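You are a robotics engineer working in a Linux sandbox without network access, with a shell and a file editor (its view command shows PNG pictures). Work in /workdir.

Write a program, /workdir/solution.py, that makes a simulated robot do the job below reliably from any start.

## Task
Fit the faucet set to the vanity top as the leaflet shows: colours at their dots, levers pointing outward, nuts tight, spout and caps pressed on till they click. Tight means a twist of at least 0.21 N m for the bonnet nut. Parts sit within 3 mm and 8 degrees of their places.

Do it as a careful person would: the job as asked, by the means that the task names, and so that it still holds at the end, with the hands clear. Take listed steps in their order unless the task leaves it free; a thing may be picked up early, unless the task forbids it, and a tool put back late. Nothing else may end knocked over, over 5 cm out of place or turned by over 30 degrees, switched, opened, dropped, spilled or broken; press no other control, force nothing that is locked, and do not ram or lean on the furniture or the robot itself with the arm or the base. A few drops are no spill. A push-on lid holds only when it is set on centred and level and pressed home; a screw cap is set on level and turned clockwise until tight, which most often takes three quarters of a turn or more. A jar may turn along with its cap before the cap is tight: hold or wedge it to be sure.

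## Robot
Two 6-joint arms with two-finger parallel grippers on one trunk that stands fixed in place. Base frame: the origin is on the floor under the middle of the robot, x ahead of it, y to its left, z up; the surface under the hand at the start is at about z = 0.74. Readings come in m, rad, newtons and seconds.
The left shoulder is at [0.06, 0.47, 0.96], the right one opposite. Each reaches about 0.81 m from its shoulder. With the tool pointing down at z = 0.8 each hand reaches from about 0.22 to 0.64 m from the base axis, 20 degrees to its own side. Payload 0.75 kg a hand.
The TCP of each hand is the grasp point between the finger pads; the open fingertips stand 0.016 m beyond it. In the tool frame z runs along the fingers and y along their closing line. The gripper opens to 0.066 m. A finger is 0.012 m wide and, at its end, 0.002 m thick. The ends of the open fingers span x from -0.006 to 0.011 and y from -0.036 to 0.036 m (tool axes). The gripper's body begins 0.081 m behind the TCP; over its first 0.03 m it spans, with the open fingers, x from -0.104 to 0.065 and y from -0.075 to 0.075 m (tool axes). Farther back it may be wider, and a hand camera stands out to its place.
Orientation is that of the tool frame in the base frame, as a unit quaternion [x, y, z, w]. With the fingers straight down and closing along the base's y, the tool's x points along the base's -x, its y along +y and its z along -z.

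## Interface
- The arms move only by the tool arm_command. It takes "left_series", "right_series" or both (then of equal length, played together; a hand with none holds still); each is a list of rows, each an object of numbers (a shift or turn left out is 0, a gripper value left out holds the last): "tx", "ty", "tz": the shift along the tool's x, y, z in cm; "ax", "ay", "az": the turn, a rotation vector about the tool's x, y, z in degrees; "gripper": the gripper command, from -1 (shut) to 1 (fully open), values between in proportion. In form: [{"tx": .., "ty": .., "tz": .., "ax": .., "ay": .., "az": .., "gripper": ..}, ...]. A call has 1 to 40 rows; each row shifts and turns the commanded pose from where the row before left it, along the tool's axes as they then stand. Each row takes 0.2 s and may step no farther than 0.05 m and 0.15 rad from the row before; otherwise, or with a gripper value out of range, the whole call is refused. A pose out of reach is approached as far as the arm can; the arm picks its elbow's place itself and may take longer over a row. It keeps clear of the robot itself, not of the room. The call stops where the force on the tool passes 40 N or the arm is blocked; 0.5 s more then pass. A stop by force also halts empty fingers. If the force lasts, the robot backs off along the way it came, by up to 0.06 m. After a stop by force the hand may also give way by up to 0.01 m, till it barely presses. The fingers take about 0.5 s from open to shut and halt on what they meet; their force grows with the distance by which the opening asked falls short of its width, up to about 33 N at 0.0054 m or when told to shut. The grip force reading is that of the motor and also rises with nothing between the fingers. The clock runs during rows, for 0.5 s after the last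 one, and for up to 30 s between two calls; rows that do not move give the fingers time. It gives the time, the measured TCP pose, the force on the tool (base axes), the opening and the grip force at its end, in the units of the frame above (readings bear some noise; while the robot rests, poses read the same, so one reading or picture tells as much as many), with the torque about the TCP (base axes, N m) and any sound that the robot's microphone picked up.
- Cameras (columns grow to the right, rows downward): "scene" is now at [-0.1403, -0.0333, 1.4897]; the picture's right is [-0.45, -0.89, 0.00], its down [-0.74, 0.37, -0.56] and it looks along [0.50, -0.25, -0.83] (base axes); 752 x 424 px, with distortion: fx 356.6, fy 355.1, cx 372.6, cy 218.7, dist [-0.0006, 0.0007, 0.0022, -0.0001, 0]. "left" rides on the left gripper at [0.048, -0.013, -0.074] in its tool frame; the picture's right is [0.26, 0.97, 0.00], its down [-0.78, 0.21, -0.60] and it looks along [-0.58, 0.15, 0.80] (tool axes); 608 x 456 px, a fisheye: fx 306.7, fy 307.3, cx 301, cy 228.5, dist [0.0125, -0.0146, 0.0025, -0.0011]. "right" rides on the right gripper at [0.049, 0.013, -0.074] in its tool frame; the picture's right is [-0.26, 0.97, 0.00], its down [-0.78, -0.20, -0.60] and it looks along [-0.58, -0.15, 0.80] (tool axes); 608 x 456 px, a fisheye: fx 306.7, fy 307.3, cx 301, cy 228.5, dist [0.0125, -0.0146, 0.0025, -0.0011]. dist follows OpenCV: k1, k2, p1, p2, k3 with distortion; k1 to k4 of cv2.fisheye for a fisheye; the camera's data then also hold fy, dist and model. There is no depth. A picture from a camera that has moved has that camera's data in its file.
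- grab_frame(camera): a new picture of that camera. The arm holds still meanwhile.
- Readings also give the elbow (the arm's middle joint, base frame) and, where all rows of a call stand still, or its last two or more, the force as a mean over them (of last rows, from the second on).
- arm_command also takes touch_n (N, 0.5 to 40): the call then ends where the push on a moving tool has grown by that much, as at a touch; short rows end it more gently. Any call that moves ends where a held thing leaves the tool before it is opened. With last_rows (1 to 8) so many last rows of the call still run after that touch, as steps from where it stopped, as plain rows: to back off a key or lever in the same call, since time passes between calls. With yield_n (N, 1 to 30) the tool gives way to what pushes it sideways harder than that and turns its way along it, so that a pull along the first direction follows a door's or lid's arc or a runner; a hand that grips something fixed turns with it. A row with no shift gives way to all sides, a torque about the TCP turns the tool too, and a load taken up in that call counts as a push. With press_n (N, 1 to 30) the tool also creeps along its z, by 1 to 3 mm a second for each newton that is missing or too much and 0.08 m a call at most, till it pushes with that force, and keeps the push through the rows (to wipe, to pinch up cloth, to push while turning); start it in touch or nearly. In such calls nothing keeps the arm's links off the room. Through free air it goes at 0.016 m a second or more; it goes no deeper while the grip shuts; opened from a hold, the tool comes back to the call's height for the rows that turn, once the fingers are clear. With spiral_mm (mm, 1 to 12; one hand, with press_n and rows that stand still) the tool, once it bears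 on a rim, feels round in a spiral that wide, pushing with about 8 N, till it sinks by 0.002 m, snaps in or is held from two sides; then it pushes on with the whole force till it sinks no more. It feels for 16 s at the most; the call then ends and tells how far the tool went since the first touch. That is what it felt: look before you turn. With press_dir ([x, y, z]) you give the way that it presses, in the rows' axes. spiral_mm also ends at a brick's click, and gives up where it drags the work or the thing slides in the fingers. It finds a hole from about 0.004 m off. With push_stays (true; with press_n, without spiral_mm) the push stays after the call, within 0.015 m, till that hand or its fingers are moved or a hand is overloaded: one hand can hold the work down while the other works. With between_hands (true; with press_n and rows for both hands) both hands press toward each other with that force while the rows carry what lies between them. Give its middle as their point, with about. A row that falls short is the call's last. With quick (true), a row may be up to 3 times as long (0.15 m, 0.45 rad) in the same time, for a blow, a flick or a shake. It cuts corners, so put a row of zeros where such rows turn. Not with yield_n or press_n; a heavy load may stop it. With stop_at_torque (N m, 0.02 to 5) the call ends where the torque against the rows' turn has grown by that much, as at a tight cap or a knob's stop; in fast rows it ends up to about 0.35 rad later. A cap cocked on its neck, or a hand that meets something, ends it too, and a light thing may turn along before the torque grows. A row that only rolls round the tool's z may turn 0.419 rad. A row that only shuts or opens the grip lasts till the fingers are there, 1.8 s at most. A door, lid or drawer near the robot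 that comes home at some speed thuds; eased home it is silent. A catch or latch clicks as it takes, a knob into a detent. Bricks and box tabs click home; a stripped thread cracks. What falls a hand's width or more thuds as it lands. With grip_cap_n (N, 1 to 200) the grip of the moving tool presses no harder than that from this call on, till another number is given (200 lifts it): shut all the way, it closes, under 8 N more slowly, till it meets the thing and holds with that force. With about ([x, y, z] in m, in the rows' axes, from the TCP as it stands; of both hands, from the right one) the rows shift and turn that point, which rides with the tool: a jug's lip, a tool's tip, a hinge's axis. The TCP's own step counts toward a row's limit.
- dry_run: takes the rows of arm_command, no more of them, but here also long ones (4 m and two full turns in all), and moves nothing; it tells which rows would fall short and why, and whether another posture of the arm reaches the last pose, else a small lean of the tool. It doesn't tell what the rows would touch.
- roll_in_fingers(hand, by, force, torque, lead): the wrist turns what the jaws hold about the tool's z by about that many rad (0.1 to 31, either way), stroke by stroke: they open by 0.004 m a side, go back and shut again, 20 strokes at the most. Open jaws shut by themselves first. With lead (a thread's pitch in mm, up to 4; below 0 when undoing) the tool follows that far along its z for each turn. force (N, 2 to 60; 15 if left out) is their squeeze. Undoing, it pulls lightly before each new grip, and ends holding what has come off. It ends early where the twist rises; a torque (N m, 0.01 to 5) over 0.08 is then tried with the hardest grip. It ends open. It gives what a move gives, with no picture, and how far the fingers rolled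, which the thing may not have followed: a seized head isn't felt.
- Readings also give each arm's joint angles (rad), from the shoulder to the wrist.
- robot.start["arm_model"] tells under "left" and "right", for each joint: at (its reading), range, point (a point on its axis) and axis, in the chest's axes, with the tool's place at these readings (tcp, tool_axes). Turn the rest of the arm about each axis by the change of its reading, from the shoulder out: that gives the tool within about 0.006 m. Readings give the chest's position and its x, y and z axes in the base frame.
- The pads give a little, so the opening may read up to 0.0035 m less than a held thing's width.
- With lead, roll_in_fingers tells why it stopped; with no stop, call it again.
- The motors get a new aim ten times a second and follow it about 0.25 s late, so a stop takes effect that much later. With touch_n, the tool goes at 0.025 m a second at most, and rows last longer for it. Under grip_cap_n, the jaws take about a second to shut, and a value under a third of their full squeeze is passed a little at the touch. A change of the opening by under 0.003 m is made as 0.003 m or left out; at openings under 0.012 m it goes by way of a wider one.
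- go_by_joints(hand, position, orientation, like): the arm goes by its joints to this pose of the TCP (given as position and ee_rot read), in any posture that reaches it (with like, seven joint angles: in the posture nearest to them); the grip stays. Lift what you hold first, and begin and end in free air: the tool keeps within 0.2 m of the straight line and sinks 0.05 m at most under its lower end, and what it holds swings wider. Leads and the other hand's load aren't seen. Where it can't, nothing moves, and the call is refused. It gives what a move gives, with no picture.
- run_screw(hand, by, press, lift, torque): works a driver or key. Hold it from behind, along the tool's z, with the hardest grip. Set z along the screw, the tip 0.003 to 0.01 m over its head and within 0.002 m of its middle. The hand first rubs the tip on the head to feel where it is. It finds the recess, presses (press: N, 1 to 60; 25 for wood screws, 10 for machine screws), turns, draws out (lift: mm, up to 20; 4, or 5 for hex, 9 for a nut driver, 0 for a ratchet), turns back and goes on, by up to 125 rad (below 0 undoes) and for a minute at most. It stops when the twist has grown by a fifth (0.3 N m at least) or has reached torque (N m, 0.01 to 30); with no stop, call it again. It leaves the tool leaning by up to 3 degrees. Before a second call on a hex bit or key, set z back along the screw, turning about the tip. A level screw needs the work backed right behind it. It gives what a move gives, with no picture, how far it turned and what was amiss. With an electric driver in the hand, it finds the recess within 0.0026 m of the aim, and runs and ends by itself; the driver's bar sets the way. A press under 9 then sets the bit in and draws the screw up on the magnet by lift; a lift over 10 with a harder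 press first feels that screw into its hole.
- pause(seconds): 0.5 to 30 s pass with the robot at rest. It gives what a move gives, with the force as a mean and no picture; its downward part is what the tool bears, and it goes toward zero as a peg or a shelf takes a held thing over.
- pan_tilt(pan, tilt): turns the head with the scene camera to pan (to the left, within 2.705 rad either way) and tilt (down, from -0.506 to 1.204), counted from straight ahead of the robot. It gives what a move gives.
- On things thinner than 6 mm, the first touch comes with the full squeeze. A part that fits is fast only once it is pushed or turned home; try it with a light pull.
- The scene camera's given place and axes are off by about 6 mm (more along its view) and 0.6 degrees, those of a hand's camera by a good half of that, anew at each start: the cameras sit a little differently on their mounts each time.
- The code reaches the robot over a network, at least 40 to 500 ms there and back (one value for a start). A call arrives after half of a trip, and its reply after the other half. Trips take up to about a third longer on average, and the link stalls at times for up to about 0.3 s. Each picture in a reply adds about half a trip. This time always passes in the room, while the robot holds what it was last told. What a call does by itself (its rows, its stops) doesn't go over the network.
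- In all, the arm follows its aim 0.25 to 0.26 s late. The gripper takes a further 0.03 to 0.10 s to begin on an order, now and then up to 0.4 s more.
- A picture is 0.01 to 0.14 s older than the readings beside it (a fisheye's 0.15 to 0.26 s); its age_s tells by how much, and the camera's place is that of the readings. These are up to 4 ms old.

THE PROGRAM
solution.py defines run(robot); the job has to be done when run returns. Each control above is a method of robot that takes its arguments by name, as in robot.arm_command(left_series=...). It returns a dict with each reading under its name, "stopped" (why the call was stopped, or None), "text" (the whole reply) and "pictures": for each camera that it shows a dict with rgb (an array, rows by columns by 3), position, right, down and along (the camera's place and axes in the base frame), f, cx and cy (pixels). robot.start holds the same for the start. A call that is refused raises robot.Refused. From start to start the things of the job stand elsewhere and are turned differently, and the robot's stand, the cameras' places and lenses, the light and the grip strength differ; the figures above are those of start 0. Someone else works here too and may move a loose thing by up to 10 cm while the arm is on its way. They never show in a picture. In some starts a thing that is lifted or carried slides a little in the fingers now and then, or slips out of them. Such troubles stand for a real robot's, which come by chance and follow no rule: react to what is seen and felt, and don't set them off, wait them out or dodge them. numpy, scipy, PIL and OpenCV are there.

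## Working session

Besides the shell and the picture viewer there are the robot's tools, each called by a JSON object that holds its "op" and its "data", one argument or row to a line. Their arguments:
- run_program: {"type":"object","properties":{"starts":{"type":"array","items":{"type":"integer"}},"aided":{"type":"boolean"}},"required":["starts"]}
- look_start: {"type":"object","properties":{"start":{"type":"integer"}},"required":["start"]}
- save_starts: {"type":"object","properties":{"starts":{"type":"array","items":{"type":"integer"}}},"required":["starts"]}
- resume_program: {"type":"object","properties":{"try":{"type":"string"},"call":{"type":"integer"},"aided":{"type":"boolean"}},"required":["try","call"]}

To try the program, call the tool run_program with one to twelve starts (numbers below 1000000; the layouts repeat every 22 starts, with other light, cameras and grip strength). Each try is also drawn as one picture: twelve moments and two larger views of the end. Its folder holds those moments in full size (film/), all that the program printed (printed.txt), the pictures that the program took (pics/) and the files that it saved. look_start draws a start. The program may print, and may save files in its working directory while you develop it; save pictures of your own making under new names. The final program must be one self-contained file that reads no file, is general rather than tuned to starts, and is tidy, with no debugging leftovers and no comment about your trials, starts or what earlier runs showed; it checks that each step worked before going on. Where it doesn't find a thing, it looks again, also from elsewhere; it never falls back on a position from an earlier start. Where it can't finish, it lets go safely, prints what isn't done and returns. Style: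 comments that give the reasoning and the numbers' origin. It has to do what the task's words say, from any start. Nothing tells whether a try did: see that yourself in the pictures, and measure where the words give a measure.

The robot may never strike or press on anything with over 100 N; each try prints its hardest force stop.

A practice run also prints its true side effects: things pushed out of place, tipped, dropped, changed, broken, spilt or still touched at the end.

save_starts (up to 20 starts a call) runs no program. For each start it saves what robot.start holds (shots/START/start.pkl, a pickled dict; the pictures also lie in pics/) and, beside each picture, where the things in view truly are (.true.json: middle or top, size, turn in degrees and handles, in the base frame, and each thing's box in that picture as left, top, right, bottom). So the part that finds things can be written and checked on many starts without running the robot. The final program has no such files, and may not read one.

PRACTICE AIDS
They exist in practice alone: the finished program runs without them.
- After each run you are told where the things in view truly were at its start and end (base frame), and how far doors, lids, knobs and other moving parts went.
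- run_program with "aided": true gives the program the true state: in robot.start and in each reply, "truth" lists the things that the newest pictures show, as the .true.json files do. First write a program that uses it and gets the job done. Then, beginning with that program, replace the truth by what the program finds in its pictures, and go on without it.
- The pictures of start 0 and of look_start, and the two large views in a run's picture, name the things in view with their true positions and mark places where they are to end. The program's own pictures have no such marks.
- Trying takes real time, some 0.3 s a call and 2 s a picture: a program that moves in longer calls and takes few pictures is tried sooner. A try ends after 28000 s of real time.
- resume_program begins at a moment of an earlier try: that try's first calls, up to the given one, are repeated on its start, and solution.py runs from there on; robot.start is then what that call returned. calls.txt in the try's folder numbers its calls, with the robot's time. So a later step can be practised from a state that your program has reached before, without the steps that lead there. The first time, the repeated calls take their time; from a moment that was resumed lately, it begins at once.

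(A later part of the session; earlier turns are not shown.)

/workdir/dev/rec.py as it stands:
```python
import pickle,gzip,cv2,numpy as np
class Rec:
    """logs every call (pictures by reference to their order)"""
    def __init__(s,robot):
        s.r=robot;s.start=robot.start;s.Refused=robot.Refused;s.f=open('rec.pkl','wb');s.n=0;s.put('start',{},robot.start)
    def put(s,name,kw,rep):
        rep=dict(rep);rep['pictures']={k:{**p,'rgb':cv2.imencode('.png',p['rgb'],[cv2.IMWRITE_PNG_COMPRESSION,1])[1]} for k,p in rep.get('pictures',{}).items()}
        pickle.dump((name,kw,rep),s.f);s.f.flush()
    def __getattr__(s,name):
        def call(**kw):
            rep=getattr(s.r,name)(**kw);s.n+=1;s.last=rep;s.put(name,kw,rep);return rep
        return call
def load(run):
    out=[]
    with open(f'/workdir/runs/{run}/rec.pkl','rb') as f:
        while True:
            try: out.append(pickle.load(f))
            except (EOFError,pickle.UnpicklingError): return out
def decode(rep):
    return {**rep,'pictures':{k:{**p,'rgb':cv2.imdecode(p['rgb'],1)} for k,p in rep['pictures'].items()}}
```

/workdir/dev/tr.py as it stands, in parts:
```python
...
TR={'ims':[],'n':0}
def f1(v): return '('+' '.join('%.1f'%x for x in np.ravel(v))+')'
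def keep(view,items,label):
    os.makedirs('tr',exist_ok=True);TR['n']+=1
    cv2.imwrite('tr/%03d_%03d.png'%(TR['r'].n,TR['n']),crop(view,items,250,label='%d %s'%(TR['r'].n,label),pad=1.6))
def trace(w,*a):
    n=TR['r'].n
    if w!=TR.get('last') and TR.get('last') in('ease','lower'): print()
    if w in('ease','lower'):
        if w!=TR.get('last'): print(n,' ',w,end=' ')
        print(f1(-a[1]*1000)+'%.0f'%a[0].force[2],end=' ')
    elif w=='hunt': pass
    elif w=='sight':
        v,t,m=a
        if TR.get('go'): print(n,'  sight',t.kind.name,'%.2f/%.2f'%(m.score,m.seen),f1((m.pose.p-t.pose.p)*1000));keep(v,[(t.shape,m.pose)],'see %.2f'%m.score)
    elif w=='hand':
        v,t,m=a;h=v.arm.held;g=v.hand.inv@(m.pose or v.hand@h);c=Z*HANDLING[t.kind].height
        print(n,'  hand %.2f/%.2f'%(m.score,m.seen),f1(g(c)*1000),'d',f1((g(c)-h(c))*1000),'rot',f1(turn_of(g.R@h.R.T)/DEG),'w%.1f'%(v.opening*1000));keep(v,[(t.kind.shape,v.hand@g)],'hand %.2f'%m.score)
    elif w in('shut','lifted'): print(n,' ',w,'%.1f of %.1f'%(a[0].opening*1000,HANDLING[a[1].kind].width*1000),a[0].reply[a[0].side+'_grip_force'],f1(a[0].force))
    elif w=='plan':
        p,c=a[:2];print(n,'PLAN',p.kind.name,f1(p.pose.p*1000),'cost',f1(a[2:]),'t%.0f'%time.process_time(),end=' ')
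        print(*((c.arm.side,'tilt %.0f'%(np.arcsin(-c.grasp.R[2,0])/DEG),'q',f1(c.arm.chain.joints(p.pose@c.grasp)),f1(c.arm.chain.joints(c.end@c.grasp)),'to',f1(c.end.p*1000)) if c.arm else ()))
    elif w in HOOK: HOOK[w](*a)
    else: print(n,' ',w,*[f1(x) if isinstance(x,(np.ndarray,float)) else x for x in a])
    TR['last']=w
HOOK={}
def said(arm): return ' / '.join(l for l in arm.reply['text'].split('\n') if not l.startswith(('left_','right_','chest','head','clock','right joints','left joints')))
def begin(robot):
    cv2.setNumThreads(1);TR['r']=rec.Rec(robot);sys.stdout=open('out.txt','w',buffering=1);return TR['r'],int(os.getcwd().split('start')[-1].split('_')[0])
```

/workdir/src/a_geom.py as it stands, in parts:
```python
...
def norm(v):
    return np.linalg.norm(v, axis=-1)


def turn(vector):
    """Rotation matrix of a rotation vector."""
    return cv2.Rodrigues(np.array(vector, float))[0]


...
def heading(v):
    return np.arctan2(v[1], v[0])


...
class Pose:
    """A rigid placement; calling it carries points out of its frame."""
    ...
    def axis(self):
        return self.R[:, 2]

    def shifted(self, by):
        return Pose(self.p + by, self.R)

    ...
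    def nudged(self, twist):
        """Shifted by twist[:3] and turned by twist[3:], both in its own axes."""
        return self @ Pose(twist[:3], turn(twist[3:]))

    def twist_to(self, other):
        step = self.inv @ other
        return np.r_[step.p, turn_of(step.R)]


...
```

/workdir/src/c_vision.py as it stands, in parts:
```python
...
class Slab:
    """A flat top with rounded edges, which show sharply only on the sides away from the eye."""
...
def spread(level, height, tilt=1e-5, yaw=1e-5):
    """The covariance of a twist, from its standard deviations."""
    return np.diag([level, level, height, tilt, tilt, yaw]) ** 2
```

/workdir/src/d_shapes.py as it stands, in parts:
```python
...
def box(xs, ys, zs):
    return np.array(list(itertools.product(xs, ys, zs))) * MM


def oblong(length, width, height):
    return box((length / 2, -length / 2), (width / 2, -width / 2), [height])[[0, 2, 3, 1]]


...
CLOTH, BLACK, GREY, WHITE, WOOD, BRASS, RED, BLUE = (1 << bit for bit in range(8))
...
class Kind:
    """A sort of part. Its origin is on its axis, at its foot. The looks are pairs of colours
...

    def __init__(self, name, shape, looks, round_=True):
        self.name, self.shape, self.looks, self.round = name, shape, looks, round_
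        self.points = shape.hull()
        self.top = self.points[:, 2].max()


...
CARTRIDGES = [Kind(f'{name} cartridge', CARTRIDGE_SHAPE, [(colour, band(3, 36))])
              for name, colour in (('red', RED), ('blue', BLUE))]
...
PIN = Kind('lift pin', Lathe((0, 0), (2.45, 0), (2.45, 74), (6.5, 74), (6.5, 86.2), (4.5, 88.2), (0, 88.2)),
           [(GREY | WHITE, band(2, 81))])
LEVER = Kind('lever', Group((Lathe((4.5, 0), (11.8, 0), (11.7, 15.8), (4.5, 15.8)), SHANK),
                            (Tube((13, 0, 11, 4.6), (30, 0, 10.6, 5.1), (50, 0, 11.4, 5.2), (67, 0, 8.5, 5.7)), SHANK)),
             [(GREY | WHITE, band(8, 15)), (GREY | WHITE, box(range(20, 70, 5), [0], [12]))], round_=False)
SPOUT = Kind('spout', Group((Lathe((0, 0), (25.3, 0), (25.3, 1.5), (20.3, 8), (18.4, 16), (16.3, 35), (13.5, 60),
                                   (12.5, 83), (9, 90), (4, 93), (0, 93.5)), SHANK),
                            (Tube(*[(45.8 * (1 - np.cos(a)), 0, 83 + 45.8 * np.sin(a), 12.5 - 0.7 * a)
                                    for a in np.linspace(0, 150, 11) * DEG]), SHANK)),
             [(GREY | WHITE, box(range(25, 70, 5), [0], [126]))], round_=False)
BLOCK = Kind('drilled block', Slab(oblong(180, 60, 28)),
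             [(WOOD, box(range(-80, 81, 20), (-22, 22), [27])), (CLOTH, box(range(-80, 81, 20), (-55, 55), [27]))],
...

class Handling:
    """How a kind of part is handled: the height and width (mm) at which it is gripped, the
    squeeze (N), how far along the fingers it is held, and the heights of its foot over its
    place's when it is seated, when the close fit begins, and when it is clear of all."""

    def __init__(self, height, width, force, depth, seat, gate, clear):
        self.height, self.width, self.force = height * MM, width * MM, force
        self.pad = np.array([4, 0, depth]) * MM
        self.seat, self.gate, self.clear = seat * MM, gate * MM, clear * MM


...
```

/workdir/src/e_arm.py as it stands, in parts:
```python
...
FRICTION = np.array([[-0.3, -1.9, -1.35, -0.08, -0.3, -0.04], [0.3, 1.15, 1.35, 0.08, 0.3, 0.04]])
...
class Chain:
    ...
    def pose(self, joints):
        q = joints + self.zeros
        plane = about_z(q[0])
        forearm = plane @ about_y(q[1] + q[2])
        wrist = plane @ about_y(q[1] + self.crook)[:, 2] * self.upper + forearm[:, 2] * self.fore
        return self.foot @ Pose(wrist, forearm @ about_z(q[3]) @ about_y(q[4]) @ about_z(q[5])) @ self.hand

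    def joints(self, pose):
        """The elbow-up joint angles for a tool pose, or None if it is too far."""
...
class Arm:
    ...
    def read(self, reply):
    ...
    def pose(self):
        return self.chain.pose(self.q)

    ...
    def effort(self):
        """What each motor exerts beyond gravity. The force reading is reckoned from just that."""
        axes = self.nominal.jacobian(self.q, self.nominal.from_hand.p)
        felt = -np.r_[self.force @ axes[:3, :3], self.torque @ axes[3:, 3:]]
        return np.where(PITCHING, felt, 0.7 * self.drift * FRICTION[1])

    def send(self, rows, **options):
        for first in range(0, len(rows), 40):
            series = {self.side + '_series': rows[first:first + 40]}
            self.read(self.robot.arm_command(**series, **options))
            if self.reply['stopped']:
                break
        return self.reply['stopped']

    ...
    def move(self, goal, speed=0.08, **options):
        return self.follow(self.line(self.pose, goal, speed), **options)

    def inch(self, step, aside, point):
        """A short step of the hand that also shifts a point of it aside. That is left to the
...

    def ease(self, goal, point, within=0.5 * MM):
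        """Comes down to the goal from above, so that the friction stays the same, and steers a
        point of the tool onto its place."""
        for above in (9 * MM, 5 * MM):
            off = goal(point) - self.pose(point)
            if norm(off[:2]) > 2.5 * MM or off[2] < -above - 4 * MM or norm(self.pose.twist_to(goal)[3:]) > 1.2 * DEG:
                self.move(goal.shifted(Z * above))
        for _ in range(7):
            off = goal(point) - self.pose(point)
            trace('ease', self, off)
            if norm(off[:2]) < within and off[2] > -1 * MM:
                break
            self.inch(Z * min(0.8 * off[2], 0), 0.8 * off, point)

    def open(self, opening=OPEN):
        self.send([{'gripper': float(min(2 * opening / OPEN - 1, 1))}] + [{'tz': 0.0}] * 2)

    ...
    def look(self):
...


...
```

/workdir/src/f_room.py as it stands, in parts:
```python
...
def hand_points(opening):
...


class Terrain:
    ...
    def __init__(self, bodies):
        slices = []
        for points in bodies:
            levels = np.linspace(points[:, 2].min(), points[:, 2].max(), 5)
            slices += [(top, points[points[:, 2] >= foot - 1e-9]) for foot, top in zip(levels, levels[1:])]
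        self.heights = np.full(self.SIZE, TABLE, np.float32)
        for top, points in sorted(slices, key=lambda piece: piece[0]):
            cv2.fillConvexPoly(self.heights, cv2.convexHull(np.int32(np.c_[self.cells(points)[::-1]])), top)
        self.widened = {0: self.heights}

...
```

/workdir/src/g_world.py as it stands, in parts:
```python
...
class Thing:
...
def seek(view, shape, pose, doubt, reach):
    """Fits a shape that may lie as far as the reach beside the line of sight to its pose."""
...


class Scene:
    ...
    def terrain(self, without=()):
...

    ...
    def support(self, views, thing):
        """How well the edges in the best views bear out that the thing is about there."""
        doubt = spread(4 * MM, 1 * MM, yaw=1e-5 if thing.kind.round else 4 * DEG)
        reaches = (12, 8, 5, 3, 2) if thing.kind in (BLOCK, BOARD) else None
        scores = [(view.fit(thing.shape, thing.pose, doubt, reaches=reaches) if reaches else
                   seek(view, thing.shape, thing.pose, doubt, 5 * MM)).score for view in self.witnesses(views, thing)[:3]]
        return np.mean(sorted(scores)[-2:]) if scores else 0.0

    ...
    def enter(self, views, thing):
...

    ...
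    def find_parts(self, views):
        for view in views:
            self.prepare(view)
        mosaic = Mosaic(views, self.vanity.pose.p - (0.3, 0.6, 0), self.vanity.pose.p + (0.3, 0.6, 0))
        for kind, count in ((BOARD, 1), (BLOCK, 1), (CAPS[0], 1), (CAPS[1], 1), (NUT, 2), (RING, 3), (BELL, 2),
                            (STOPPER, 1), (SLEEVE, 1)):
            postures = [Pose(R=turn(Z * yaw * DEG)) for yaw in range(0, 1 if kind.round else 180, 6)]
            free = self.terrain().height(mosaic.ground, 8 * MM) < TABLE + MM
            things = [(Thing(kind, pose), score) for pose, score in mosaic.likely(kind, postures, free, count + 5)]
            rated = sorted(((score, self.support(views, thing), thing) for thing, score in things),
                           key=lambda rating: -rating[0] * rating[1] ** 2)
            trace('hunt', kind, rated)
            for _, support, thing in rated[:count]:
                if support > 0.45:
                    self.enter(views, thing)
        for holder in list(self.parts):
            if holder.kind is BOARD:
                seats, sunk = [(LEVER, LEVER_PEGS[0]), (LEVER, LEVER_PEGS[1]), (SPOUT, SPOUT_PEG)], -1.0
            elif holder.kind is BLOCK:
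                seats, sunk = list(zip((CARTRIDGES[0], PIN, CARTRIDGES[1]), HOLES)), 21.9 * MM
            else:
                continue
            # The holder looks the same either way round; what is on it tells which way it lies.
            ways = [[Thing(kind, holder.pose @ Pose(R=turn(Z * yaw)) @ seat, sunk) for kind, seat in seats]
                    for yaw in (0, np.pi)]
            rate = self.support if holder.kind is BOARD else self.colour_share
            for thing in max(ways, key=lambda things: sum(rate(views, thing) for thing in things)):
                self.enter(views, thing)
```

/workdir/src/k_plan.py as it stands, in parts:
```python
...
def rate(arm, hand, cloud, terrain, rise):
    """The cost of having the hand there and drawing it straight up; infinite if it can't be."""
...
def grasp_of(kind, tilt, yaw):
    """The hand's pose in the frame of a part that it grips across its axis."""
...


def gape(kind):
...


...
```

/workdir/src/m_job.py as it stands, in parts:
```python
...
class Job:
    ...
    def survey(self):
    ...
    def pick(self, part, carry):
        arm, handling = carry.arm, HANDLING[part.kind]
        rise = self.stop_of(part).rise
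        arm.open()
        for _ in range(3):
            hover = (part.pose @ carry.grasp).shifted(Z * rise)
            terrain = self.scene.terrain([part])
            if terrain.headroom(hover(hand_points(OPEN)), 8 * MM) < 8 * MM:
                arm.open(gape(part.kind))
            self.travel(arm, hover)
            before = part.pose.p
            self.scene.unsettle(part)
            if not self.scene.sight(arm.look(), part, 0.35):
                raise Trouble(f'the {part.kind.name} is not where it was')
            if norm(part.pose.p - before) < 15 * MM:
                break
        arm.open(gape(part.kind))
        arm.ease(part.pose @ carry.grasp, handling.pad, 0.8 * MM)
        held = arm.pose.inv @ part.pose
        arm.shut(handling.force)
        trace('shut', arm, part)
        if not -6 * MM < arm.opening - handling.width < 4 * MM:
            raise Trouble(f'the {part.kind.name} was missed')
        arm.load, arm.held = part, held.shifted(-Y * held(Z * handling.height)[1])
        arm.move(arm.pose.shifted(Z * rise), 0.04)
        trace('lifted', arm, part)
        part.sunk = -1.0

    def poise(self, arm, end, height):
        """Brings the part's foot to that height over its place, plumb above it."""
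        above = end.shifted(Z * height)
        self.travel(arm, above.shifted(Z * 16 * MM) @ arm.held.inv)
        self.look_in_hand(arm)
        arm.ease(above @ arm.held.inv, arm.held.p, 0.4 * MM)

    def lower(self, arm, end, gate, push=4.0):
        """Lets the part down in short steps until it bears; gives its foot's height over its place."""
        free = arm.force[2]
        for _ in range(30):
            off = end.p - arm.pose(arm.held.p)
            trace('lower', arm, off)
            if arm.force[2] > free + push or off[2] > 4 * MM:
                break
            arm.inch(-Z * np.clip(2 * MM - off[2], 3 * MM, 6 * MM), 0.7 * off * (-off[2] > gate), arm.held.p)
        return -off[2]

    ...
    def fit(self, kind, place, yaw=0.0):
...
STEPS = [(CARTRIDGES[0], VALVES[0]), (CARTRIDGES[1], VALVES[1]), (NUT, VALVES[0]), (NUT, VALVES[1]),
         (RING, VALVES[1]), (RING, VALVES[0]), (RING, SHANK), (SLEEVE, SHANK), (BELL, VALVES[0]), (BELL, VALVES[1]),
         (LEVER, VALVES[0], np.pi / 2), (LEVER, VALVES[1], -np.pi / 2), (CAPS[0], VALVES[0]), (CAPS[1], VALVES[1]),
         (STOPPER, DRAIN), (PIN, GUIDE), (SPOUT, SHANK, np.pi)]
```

View /workdir/runs/011_start18/film.png

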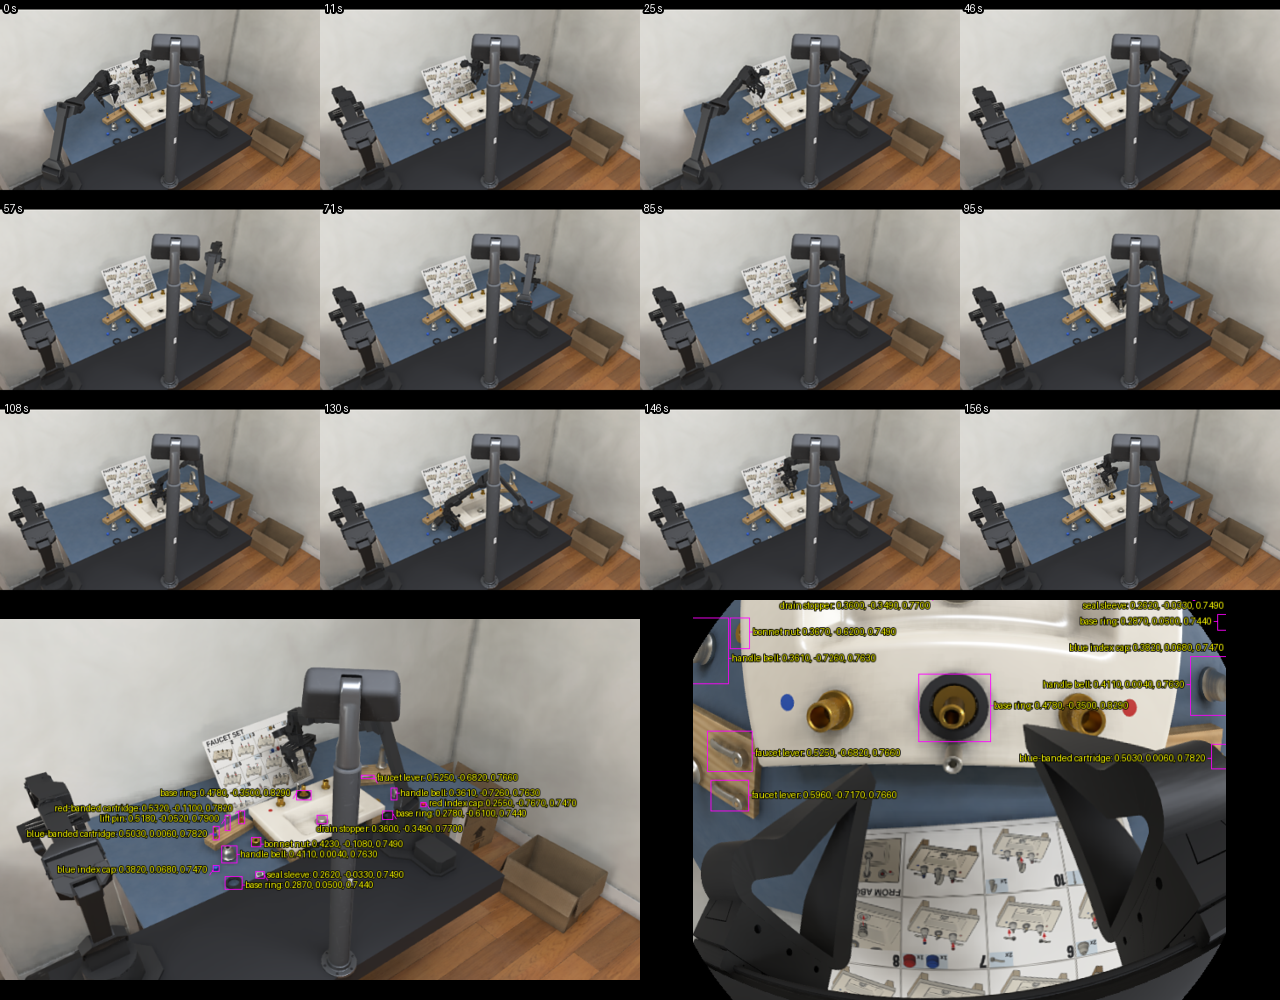

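```bash
cd /workdir; cat dev/mont.py; python3 dev/mont.py -r -c 3 -s 0.7 runs/004_start0/pics/0{02,04,07,09,11,14}_right.png
```

```text
#!/usr/bin/env python3
import sys,cv2,numpy as np,argparse,os
ap=argparse.ArgumentParser();ap.add_argument('f',nargs='+');ap.add_argument('-c',type=int,default=2);ap.add_argument('-s',type=float,default=1);ap.add_argument('-r',action='store_true');ap.add_argument('-b');ap.add_argument('-o',default='/workdir/pics/m1.png')
a=ap.parse_args();ims=[]
for f in a.f:
    im=cv2.imread(f)
    if a.b: x0,y0,x1,y1=map(int,a.b.split(','));im=im[y0:y1,x0:x1]
    if a.r: im=im[::-1,::-1]
    im=cv2.resize(im,None,fx=a.s,fy=a.s,interpolation=cv2.INTER_CUBIC if a.s>1 else cv2.INTER_AREA)
    cv2.putText(im,os.path.basename(f)[:-4],(2,12),0,0.45,(0,255,0),1)
    ims.append(im)
h=max(i.shape[0] for i in ims);w=max(i.shape[1] for i in ims)
ims=[cv2.copyMakeBorder(i,0,h-i.shape[0],0,w-i.shape[1],0) for i in ims]
while len(ims)%a.c: ims.append(ims[0]*0)
cv2.imwrite(a.o,np.vstack([np.hstack(ims[i:i+a.c]) for i in range(0,len(ims),a.c)]))
```

View /workdir/pics/m1.png

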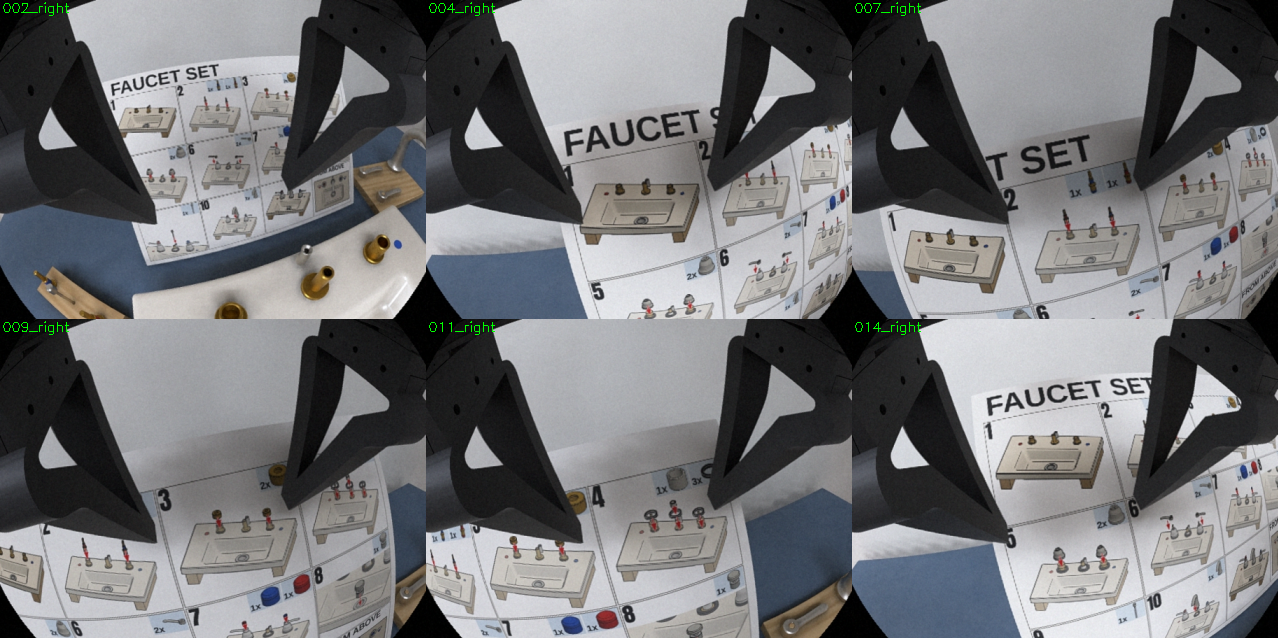

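```bash
cd /workdir; cat >> dev/rec.py <<'E'
class Replay:
    """feeds a recorded run's replies back, in order"""
    class Refused(Exception): pass
    def __init__(s,run): s.L=load(run);s.start=decode(s.L[0][2]);s.n=0
    def __getattr__(s,name):
        def call(**kw):
            s.n+=1;n,k,r=s.L[s.n];assert n==name,(s.n,n,name);return decode(r)
        return call
E
cat >> dev/lib.py <<'E'
def _named():
    G=globals();N={k:v for k,v in G.items() if isinstance(v,type) and k[0].isupper()}
    N.update({k.name:k for k in [*HANDLING,BLOCK,BOARD]});return N
def save_state(job,path):
    ids={id(v):k for k,v in _named().items()};ids[id(job.robot)]='robot'
    class P(pickle.Pickler):
        def persistent_id(s,o): return ids.get(id(o))
    P(open(path,'wb')).dump(job)
def load_state(path,robot=None):
    N={**_named(),'robot':robot}
    class U(pickle.Unpickler):
        def persistent_load(s,k): return N[k]
    return U(open(path,'rb')).load()
E
cat > dev/d1.py <<'E'
exec(open('/workdir/dev/lib.py').read())
import rec
def trace(w,*a):
    if w=='hunt' and a[0] in (BLOCK,BOARD):
        for s,u,t in a[1]: print(a[0].name,'%.2f %.2f'%(s,u),t.pose.p*1000,heading(t.pose.R[:,0])/DEG)
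    if w=='plan': print(a)
for run in sys.argv[1:]:
    job=Job(rec.Replay(run));job.survey()
    for p in job.scene.parts:
        if p.kind in (BLOCK,PIN,*CARTRIDGES): print(p.kind.name,p.pose.p*1000)
    save_state(job,f'dev/job_{run}.pkl')
E
python3 dev/d1.py 011_start12 011_start18; python3 -c "
import pickle
T=pickle.load(open('dev/truth.pkl','rb'))
for t in T[12]: 
  if 'block' in t['name'] or 'cart' in t['name']: print(t)
"
```

```text
peg board 0.87 0.86 [ 508.46 -666.25  740.  ] 90.0
peg board 0.68 0.96 [ 487.46 -645.25  740.  ] 6.0
peg board 0.73 0.78 [ 511.46 -627.25  740.  ] 90.0
peg board 0.57 0.87 [ 520.46 -114.25  740.  ] 96.0
peg board 0.57 0.64 [490.46 -96.25 740.  ] 0.0
peg board 0.62 0.29 [ 448.46 -669.25  740.  ] 90.0
drilled block 0.80 0.59 [544.46 -57.25 740.  ] 90.0
drilled block 0.81 0.55 [544.46 -78.25 740.  ] 90.0
drilled block 0.48 0.58 [193.46 -93.25 740.  ] 90.0
drilled block 0.46 0.59 [ 391.46 -129.25  740.  ] 0.0
drilled block 0.49 0.47 [193.46 -69.25 740.  ] 90.0
drilled block 0.56 0.20 [ 583.46 -147.25  740.  ] 126.0
drilled block [546.17 -66.57 740.15]
red cartridge [ 554.13 -126.    746.46]
lift pin [546.17 -66.53 746.15]
blue cartridge [538.2   -7.07 745.84]
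peg board 0.83 0.85 [ 547.65 -734.45  740.  ] 66.0
peg board 0.62 0.74 [490.65 -56.45 740.  ] 102.0
peg board 0.60 0.60 [493.65 -77.45 740.  ] 102.0
peg board 0.54 0.56 [475.65 -86.45 740.  ] 12.0
peg board 0.63 0.49 [ 490.65 -704.45  740.  ] 59.99999999999999
peg board 0.58 0.16 [550.65 -50.45 740.  ] 102.0
drilled block 0.90 0.91 [517.65 -44.45 740.  ] 102.0
drilled block 0.89 0.77 [514.65 -29.45 740.  ] 102.0
drilled block 0.47 0.64 [ 412.65 -125.45  740.  ] 0.0
drilled block 0.48 0.63 [ 394.65 -125.45  740.  ] 0.0
drilled block 0.47 0.63 [ 373.65 -128.45  740.  ] 0.0
drilled block 0.50 0.17 [ 478.65 -656.45  740.  ] 174.0
drilled block [518.96 -51.32 740.11]
red cartridge [ 533.62 -110.2   746.19]
lift pin [519.48 -51.82 746.12]
blue cartridge [505.51   5.66 745.96]
{'name': 'red-banded cartridge', 'centre': [0.565, -0.164, 0.782], 'size': [0.021, 0.021, 0.073], 'yaw': -81.0, 'tilt': 0, 'foot_top_z': [0.746, 0.819]}
{'name': 'blue-banded cartridge', 'centre': [0.547, -0.045, 0.782], 'size': [0.021, 0.021, 0.073], 'yaw': -81.0, 'tilt': 0, 'foot_top_z': [0.746, 0.819], 'box': [172, 244, 191, 273]}
```

```bash
cd /workdir; python3 - <<'E'
import re
p='src/d_shapes.py';s=open(p).read()
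a=s.index("BLOCK = Kind(");b=s.index("class Handling")
s=s[:a]+'''# The holders, and where on them the parts come.
BLOCK = Kind('drilled block', Slab(oblong(180, 60, 28)), [(WOOD, box(range(-80, 81, 20), (-22, 22), [27]))],
             round_=False, holds=[(kind, Pose((x * MM, 0, 6 * MM)))
                                  for kind, x in ((CARTRIDGES[0], -60), (PIN, 0), (CARTRIDGES[1], 60))])
BOARD = Kind('peg board', Slab(oblong(190, 140, 17.5)), [(WOOD, box(range(-84, 85, 21), (-60, 0, 60), [18]))],
             round_=False, holds=[(LEVER, Pose(np.array([-70, y, 18]) * MM)) for y in (-40, 40)]
             + [(SPOUT, Pose(np.array([60, 40, 18]) * MM, turn(-Z * np.pi / 2)))])


'''+s[b:]
s=s.replace('''    def __init__(self, name, shape, looks, round_=True):
        self.name, self.shape, self.looks, self.round = name, shape, looks, round_
''','''    def __init__(self, name, shape, looks, round_=True, holds=()):
        self.name, self.shape, self.round, self.holds = name, shape, round_, holds
        self.looks = looks + [(kind.looks[-1][0], seat(kind.looks[-1][1])) for kind, seat in holds]
''')
open(p,'w').write(s)
p='src/g_world.py';s=open(p).read()
a=s.index("        for holder in list(self.parts):")
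s=s[:a]
s=s.replace("range(0, 1 if kind.round else 180, 6)","range(0, 1 if kind.round else 360, 5)")
s=s.replace('''                    self.enter(views, thing)
''','''                    self.enter(views, thing)
                    for content, seat in kind.holds:
                        self.enter(views, Thing(content, thing.pose @ seat, kind.top - seat.p[2] - 0.1 * MM))
''')
s=s.replace("thing.kind in (BLOCK, BOARD)","thing.kind.holds")
open(p,'w').write(s)
E
python3 dev/d1.py 011_start12 011_start18; cat dev/b8.py
```

```text
peg board 0.93 0.86 [ 511.46 -669.25  740.  ] -90.00000000000001
peg board 0.69 0.60 [ 508.46 -624.25  740.  ] 95.0
peg board 0.48 0.23 [ 535.46 -750.25  740.  ] 180.0
peg board 0.46 0.19 [ 553.46 -186.25  740.  ] -80.00000000000003
peg board 0.49 0.17 [ 586.46 -171.25  740.  ] -45.000000000000014
peg board 0.51 0.14 [ 529.46 -705.25  740.  ] -155.00000000000003
drilled block 0.70 0.84 [ 550.46 -108.25  740.  ] 100.0
drilled block [ 551.69 -108.09  740.  ]
red cartridge [ 560.46 -168.06  745.84]
lift pin [ 552.78 -108.84  746.11]
blue cartridge [544.24 -49.65 746.11]
peg board 0.91 0.93 [ 544.65 -734.45  740.  ] -114.99999999999997
peg board 0.54 0.37 [ 544.65 -779.45  740.  ] 170.0
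peg board 0.57 0.22 [ 583.65 -176.45  740.  ] -75.00000000000003
peg board 0.49 0.21 [ 577.65 -656.45  740.  ] 70.0
peg board 0.61 0.16 [ 574.65 -131.45  740.  ] 110.0
peg board 0.49 0.14 [ 541.65 -848.45  740.  ] -130.0
drilled block 0.77 0.91 [517.65 -50.45 740.  ] 105.0
drilled block [519.06 -51.56 740.05]
red cartridge [ 533.65 -110.11  746.1 ]
lift pin [519.5  -51.83 746.08]
blue cartridge [505.56   5.63 746.02]
exec(open('/workdir/dev/v1.py').read())
def trace(w,*a):
    if w=='hunt': print(a[0].name,' '.join('%.2f/%.2f'%r[:2] for r in a[1][:4 if a[0] in (RING,) else 3 if a[0] in (NUT,BELL) else 2]),end=' | ')

    if w=='sight': SS.append('%s%d:%.2f,%.1f'%(a[1].kind.name.split()[-1][:3],V.index(a[0]),a[2].score,norm(a[2].pose.p-a[1].pose.p)*1000))
for s in (1,4,7,8,12,18):
    V,S=load(f'008_start{s}');SS=[];t=time.time();S.learn_colours(V);S.find_parts(V);print('\nt',time.time()-t)
    A=np.array([p.pose((p.kind.points.min(0)+p.kind.points.max(0))/2)[:2] for p in S.parts if p.kind not in(BLOCK,BOARD)]);B=np.array([t['centre'][:2] for t in TT[s] if t['size'][0]<.15])
    A=A[cKDTree(A).query(B)[1]];a,b=A@[1,1j],B@[1,1j];r=np.vdot(a-a.mean(),b-b.mean());print(np.abs((a-a.mean())*r/abs(r)-(b-b.mean())).round(4)*1000)
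    bd=S.parts[0];print([(bd.pose.inv(p.pose.p)*1000).round(1) for p in S.parts if p.kind in(LEVER,SPOUT)])
    if s in (): print(*SS)
```

```bash
cd /workdir; python3 dev/b8.py 2>&1 | cut -c1-330; cat > dev/d2.py <<'E'
exec(open('/workdir/dev/lib.py').read())
job=load_state('dev/job_011_start18.pkl')
S=job.scene;part=[p for p in S.parts if p.kind is SLEEVE][0];T=S.terrain([part]);a=job.right
cl=hand_points(gape(SLEEVE));seat=S.vanity.pose@Pose(Z*.002)
for tilt in (0,-16,16):
  g=grasp_of(SLEEVE,tilt*DEG,0)
  print([round(rate(a,part.pose@w@g,cl,T,.03),1) for w in TURNS]);print([round(rate(a,seat@w@g,cl,T,.064),1) for w in TURNS])
E
python3 dev/d2.py | sed 's/np.float64//g'
```

```text
peg board 0.94/0.84 0.50/0.49 | drilled block 0.88/0.97 | red cap 0.93/0.64 | blue cap 0.94/0.65 0.22/0.39 | bonnet nut 0.89/0.86 0.82/0.81 0.28/0.23 | base ring 0.95/0.80 0.94/0.78 0.94/0.71 0.64/0.15 | handle bell 0.92/0.75 0.93/0.68 0.64/0.28 | drain stopper 0.92/0.69 0.45/0.30 | seal sleeve 0.82/0.82 0.43/0.17 | 
t 8.360637903213501
[0.9 0.6 1.7 1.2 0.8 1.3 0.6 1.4 1.2 0.8 1.  1.9 0.1 1.1 0.5 1.1]
[array([-70.2, -39.1,  17.9]), array([-70.4,  41. ,  17.9]), array([62.3, 44.2, 18.9])]
peg board 0.91/0.82 0.69/0.51 | drilled block 0.86/0.96 | red cap 0.94/0.70 | blue cap 0.96/0.66 0.23/0.33 | bonnet nut 0.85/0.84 0.89/0.82 0.32/0.19 | base ring 0.95/0.76 0.94/0.69 0.92/0.61 0.61/0.13 | handle bell 0.92/0.76 0.88/0.76 0.62/0.21 | drain stopper 0.92/0.69 0.76/0.24 | seal sleeve 0.87/0.82 0.33/0.28 | 
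t 6.920280456542969
[0.8 1.1 1.3 1.5 0.9 1.3 1.2 1.  0.6 0.8 1.  1.8 0.8 1.6 0.9 1.6]
[array([-69.4, -39.1,  18. ]), array([-69.4,  40.6,  18.1]), array([60.2, 46.7, 18.1])]
peg board 0.94/0.92 0.55/0.62 | drilled block 0.85/0.96 | red cap 0.93/0.60 | blue cap 0.90/0.68 | bonnet nut 0.90/0.88 0.93/0.82 0.25/0.21 | base ring 0.92/0.74 0.87/0.75 0.91/0.62 0.59/0.14 | handle bell 0.92/0.75 0.92/0.75 0.64/0.18 | drain stopper 0.93/0.71 0.74/0.24 | seal sleeve 0.72/0.83 0.48/0.21 | 
t 6.87938117980957
[0.3 0.8 0.8 1.4 0.8 1.7 1.6 1.4 0.9 0.4 0.1 1.7 0.9 0.8 0.8 1.8]
[array([-70.4, -39.5,  18.2]), array([-70.4,  40.5,  18.1]), array([61.6, 41.8, 18.4])]
peg board 0.94/0.82 0.49/0.43 | drilled block 0.82/0.94 0.28/0.18 | red cap 0.88/0.70 | blue cap 0.96/0.62 | bonnet nut 0.93/0.84 0.93/0.81 0.35/0.24 | base ring 0.95/0.75 0.84/0.77 0.60/0.28 0.57/0.19 | handle bell 0.92/0.77 0.94/0.73 0.62/0.15 | drain stopper 0.91/0.74 0.46/0.20 | seal sleeve 0.83/0.84 0.42/0.25 | 
t 10.521707534790039
[0.8 0.6 1.1 0.6 1.9 0.9 1.2 1.1 0.5 2.6 0.6 1.5 0.6 4. ]
[array([-69.8, -39.9,  18.1]), array([-68.7,  39.6,  18.4]), array([61.1, 41.9, 17.7])]
peg board 0.94/0.78 0.65/0.47 | drilled block 0.69/0.86 | red cap 0.93/0.68 | blue cap 0.96/0.61 | bonnet nut 0.90/0.83 0.89/0.82 | base ring 0.94/0.81 0.95/0.76 0.88/0.61 0.56/0.10 | handle bell 0.94/0.79 0.91/0.72 0.61/0.24 | drain stopper 0.89/0.68 0.45/0.23 | seal sleeve 0.86/0.82 0.40/0.22 | 
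t 8.647405862808228
[0.8 1.1 2.  0.8 1.  1.6 1.  0.8 0.6 1.  1.1 1.7 1.2 1.4 1.  2.1]
[array([-69. , -39.7,  17.9]), array([-69. ,  40.6,  17.8]), array([61.5, 41.9, 18.1])]
peg board 0.93/0.80 0.53/0.39 | drilled block 0.78/0.95 | red cap 0.89/0.76 | blue cap 0.95/0.63 | bonnet nut 0.91/0.88 0.91/0.81 0.33/0.17 | base ring 0.92/0.78 0.93/0.75 0.89/0.73 0.57/0.14 | handle bell 0.94/0.79 0.92/0.73 0.62/0.19 | drain stopper 0.87/0.67 0.45/0.25 | seal sleeve 0.87/0.82 0.30/0.24 | 
t 6.679365873336792
[1.4 1.4 0.7 1.3 1.1 0.8 1.1 1.2 1.7 0.9 2.1 1.3 1.9 1.7 5. ]
[array([-70.2, -39.8,  18.2]), array([-70. ,  40.2,  18.1]), array([61.3, 43. , 18.3])]
[(0.1), (0.0), (0.0), (0.0), (0.0), (0.0), (0.0), (0.0), (0.1), (0.1), (0.1), (0.2), (0.2), (0.3), (0.4), (0.5), inf, inf, (0.4), (0.4), (0.3), (0.2), (0.2), (0.1)]
[inf, inf, inf, inf, inf, inf, inf, inf, inf, inf, inf, inf, inf, inf, inf, inf, inf, inf, inf, inf, inf, inf, inf, inf]
[(0.1), (0.0), (0.0), (0.0), (0.0), (0.0), (0.0), (0.0), (0.1), (0.1), (0.1), (0.2), (0.2), (0.3), (0.3), (0.4), (0.5), (0.5), (0.4), (0.3), (0.2), (0.2), (0.1), (0.1)]
[inf, inf, inf, inf, inf, inf, inf, inf, inf, inf, inf, inf, inf, inf, inf, inf, inf, inf, inf, inf, inf, inf, inf, inf]
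[(0.2), (0.1), (0.1), (0.0), (0.0), (0.0), (0.0), (0.1), (0.1), (0.2), (0.2), (0.3), (0.3), (0.4), (0.4), (0.5), inf, inf, (0.5), (0.4), (0.4), (0.3), (0.3), (0.2)]
[inf, inf, inf, inf, inf, inf, inf, inf, inf, inf, inf, inf, inf, inf, inf, inf, inf, inf, inf, inf, inf, inf, inf, inf]
```

```bash
cd /workdir; sed -i 's/points\[:, 2\].max(), 5)/points[:, 2].max(), 16)/' src/f_room.py; cat > dev/d3.py <<'E'
exec(open('/workdir/dev/lib.py').read())
import rec
run=sys.argv[1];R=rec.Replay(run);side=sys.argv[4] if len(sys.argv)>4 else 'right';a=Arm(R,side)
for i in range(int(sys.argv[2]),int(sys.argv[3])):
    n,k,r=R.L[i]
    if side+'_position' not in r: continue
    q0=a.q;P=a.nominal.pose(q0)
    for row in k.get(side+'_series',[]): P=P.nudged(np.r_[[row.get(x,0)/100 for x in('tx','ty','tz')],[row.get(x,0)*DEG for x in('ax','ay','az')]])
    a.read(r);np.set_printoptions(precision=1);c=a.nominal.joints(P);print(i,'cmd',(c-q0)*1000 if c is not None else None,'got',(a.q-q0)*1000,'F',a.force,end=' ');np.set_printoptions(precision=2);print('T',a.torque)
E
python3 dev/d3.py 011_start18 44 56;python3 dev/d3.py 011_start18 70 84
```

```text
44 cmd None got [-224.9    9.3  736.3  -61.5 -727.7 -213.1] F [0.7 0.9 3.7] T [-0.17  0.26  0.04]
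46 cmd [ -9.4  11.1   5.6  20.2 -28.4 -18.7] got [-11.7  14.9   6.5  16.8 -33.5 -17.1] F [1.2 0.8 3.8] T [-0.19  0.28  0.05]
47 cmd [10.4  6.1  2.   3.2 -8.   0.1] got [ 3.5  3.1  0.8  3.9 -3.5 -2.6] F [1.3 0.2 4. ] T [-0.22  0.29  0.03]
48 cmd [ -0.   11.9   3.9   3.2 -18.    0. ] got [  0.5  15.2   0.5   3.7 -14.4  -0.4] F [-0.5 -0.4  3.5] T [-0.21  0.25  0.06]
49 cmd [ -0.   15.3   4.5  -0.  -20.1   0. ] got [  1.1  14.1   2.8  -0.1 -19.1  -0.2] F [1.2 0.1 4.1] T [-0.2   0.27  0.05]
50 cmd [ -0.   15.5   4.1  -0.  -19.6   0. ] got [ -0.4  16.1   0.9   0.  -16.    0. ] F [1.4 0.1 4.5] T [-0.11  0.28  0.03]
51 cmd [ -0.   15.8   3.7  -0.  -19.5   0. ] got [  0.6  17.4   4.   -0.4 -21.3  -0.3] F [0.9 0.2 4.4] T [-0.13  0.32  0.  ]
52 cmd [ -0.   16.1   3.3  -0.  -19.4   0. ] got [  0.3  18.9   2.7   0.5 -21.3   2.7] F [0.9 0.2 4.4] T [-0.1   0.28 -0.02]
53 cmd [ -0.   16.4   2.8  -0.  -19.2   0. ] got [ -0.1  19.2   1.1  -0.1 -20.5   2.2] F [1.7 0.1 4.3] T [-0.12  0.31 -0.05]
54 cmd [ -0.   15.3   2.1  -0.  -17.4   0. ] got [  0.8   2.    1.6  -2.6 -10.2   0.5] F [-2.3 -1.9 18.2] T [-0.06  0.32 -0.02]
55 cmd [ -1.6 -38.8 -14.1  -0.6   3.3   0.8] got [-0.9 -1.  -0.2  0.2 -0.1 -2.5] F [ 2.   0.8 -7.8] T [-0.04  0.04  0.03]
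70 cmd [  5.6 -12.8 -97.1 -24.7  99.5   6.7] got [  406.9   539.3    71.7  -139.8  -481.9 -1127.1] F [ 0.5  1.5 -7.3] T [ 0.18 -0.17  0.07]
71 cmd [-732.9 -266.8 -116.9   77.9  407.6  542.1] got [-740.1 -274.3  -90.3  107.4  393.5  535.2] F [ 4.2  0.9 -5.5] T [ 0.18 -0.27  0.01]
73 cmd [ 17.2  34.4  -9.4 -28.4 -21.7   7.1] got [ 20.2  13.2 -18.5 -27.4  -7.5   7. ] F [-8.9 -2.9  0.3] T [-0.01  0.34 -0.03]
74 cmd [-11.2 -26.8  27.2   0.1 -17.7  -0.1] got [ -7.7  -2.4  23.2  -2.8 -26.4   0.2] F [13.6  4.8 -0.6] T [ 0.03  0.3  -0.05]
75 cmd [ 0.  24.   4.2  4.6 -6.4  0. ] got [ -1.4  -0.4   8.2   1.1 -11.1  -2.5] F [4.5 2.  3.2] T [-0.21  0.28  0.01]
76 cmd [-0.   0.  -0.   4.5 -1.3  0. ] got [-3.8  0.6  0.3  9.4  0.6 -0.8] F [-3.2 -0.8  0.9] T [-0.09 -0.06  0.05]
77 cmd [ 0.   0.  -0.   3.2 -1.5 -0. ] got [-0.   0.2  0.1  0.  -0.1  0. ] F [-5.8 -1.8  0.1] T [-0.06 -0.11  0.02]
78 cmd [-0.  -0.  -0.   3.2 -1.3 -0. ] got [0. 0. 0. 0. 0. 0.] F [-5.8 -1.8  0.3] T [-0.09 -0.09  0.03]
79 cmd [-0.  -0.  -0.   3.2 -1.3 -0. ] got [ 0.   1.4 -2.2  6.2  1.6 -4.1] F [-11.2  -3.   -1.4] T [-0.02 -0.33  0.01]
80 cmd [-0.   0.   0.  -2.8 -0.   0. ] got [-2.4 -0.1 -0.2  0.2  0.1 -1.2] F [-8.8 -2.5 -1.1] T [-0.03 -0.31  0.01]
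81 cmd [ 0.   0.  -0.   3.4  0.  -0. ] got [-0.1  1.7 -1.1 -0.   0.2 -0. ] F [-10.   -3.   -1.1] T [-0.08 -0.16  0.01]
82 cmd [ -0.    6.   10.9   1.9 -16.7   0. ] got [ -0.2   3.6   1.5   0.4 -11.2   0. ] F [0.7 0.2 4.2] T [-0.17  0.26  0.02]
83 cmd [  1.7 -11.9  -6.6  -0.7   3.6  -0.8] got [ 0.2 -0.   3.8  0.5 -8.7 -0.7] F [7.4 2.3 1.4] T [-0.12  0.26 -0.02]
```

```bash
cd /workdir; python3 - <<'E'
p='src/e_arm.py';s=open(p).read()
a=s.index("    def ease(");b=s.index("    def open(")
s=s[:a]+'''    def ease(self, goal, point):
        """Comes down to the goal from above, so that the friction stays the same, and steers a
        point of the tool onto its place."""
        for above in (12 * MM, 9 * MM):
            off = goal(point) - self.pose(point)
            if norm(off[:2]) > 2.5 * MM or off[2] < -above - 6 * MM or norm(self.pose.twist_to(goal)[3:]) > 1.2 * DEG:
                self.move(goal.shifted(Z * above))
        for _ in range(8):
            off = goal(point) - self.pose(point)
            trace('ease', self, off)
            if off[2] > -1 * MM:
                break
            self.inch(Z * max(off[2], -4 * MM), 0.7 * off, point)

'''+s[b:]
s=s.replace('''    def send(self''','''    def push(self):
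        """How hard the shoulder bears down at the hand, beyond its own friction."""
        return (self.effort()[1] - FRICTION[1, 1]) / norm((self.pose.p - self.shoulder)[:2])

    def send(self''')
open(p,'w').write(s)
p='src/m_job.py';s=open(p).read()
s=s.replace(", handling.pad, 0.8 * MM)",", handling.pad)").replace("arm.held.p, 0.4 * MM)","arm.held.p)")
s=s.replace("        free = arm.force[2]\n","").replace("arm.force[2] > free + push","arm.push() > push")
s=s.replace("np.clip(2 * MM - off[2], 3 * MM, 6 * MM), 0.7 * off * (-off[2] > gate)","np.clip(-off[2], 3 * MM, 5 * MM), 0.7 * off * (-off[2] > gate)")
open(p,'w').write(s)
p='dev/tr.py';s=open(p).read()
s=s.replace("'%.0f'%a[0].force[2]","'%.0f'%a[0].push()")
s+='''
def resume(robot,path):
    job=load_state(path,robot)
    for a in job.arms: a.read(robot.start)
    return job
'''
open(p,'w').write(s)
E
cat > solution.py <<'E'
exec(open('/workdir/dev/lib.py').read());exec(open('/workdir/dev/tr.py').read())
def down(job,part,end):
    a=job.right;save_state(job,'down_%d.pkl'%TR['r'].n)
    if part.kind is NUT:
        for i in range(3):
            a.read(a.robot.roll_in_fingers(hand='right',by=5.0,force=15,torque=0.3,lead=1.5));print('ROLL',said(a),f1((a.pose(a.held.p)-end.p)*1000),a.torque)
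            if a.reply['stopped']: break
    if part.kind in (*CAPS,SPOUT):
        for i in range(8):
            a.inch(-Z*.003,0*Z,a.held.p);print('PRESS',said(a),f1((a.pose(a.held.p)-end.p)*1000),a.push())
            if a.push()>25: break
def done(job,part,end):
    a=job.right;a.open();v=a.look();m=seek(v,part.kind.shape,end,spread(.002,.004,.05),.01);print('  done %.2f'%m.score,f1((m.pose.p-end.p)*1000),f1(m.pose.axis[:2]/DEG));keep(v,[(part.kind.shape,m.pose)],'done')
    save_state(job,'done_%d.pkl'%TR['r'].n)
HOOK.update(down=down,done=done)
def run(robot):
    robot,st=begin(robot)
    try:
        job=Job(robot);job.survey();TR['go']=1;print(len(job.scene.parts),'parts',job.scene.vanity.pose.p)
        for step in STEPS[:4] if st==12 else [STEPS[i] for i in (6,7,15,16)]: job.fit(*step)
    except Exception: traceback.print_exc(file=sys.stdout)
E
```

```text
(no output)
```

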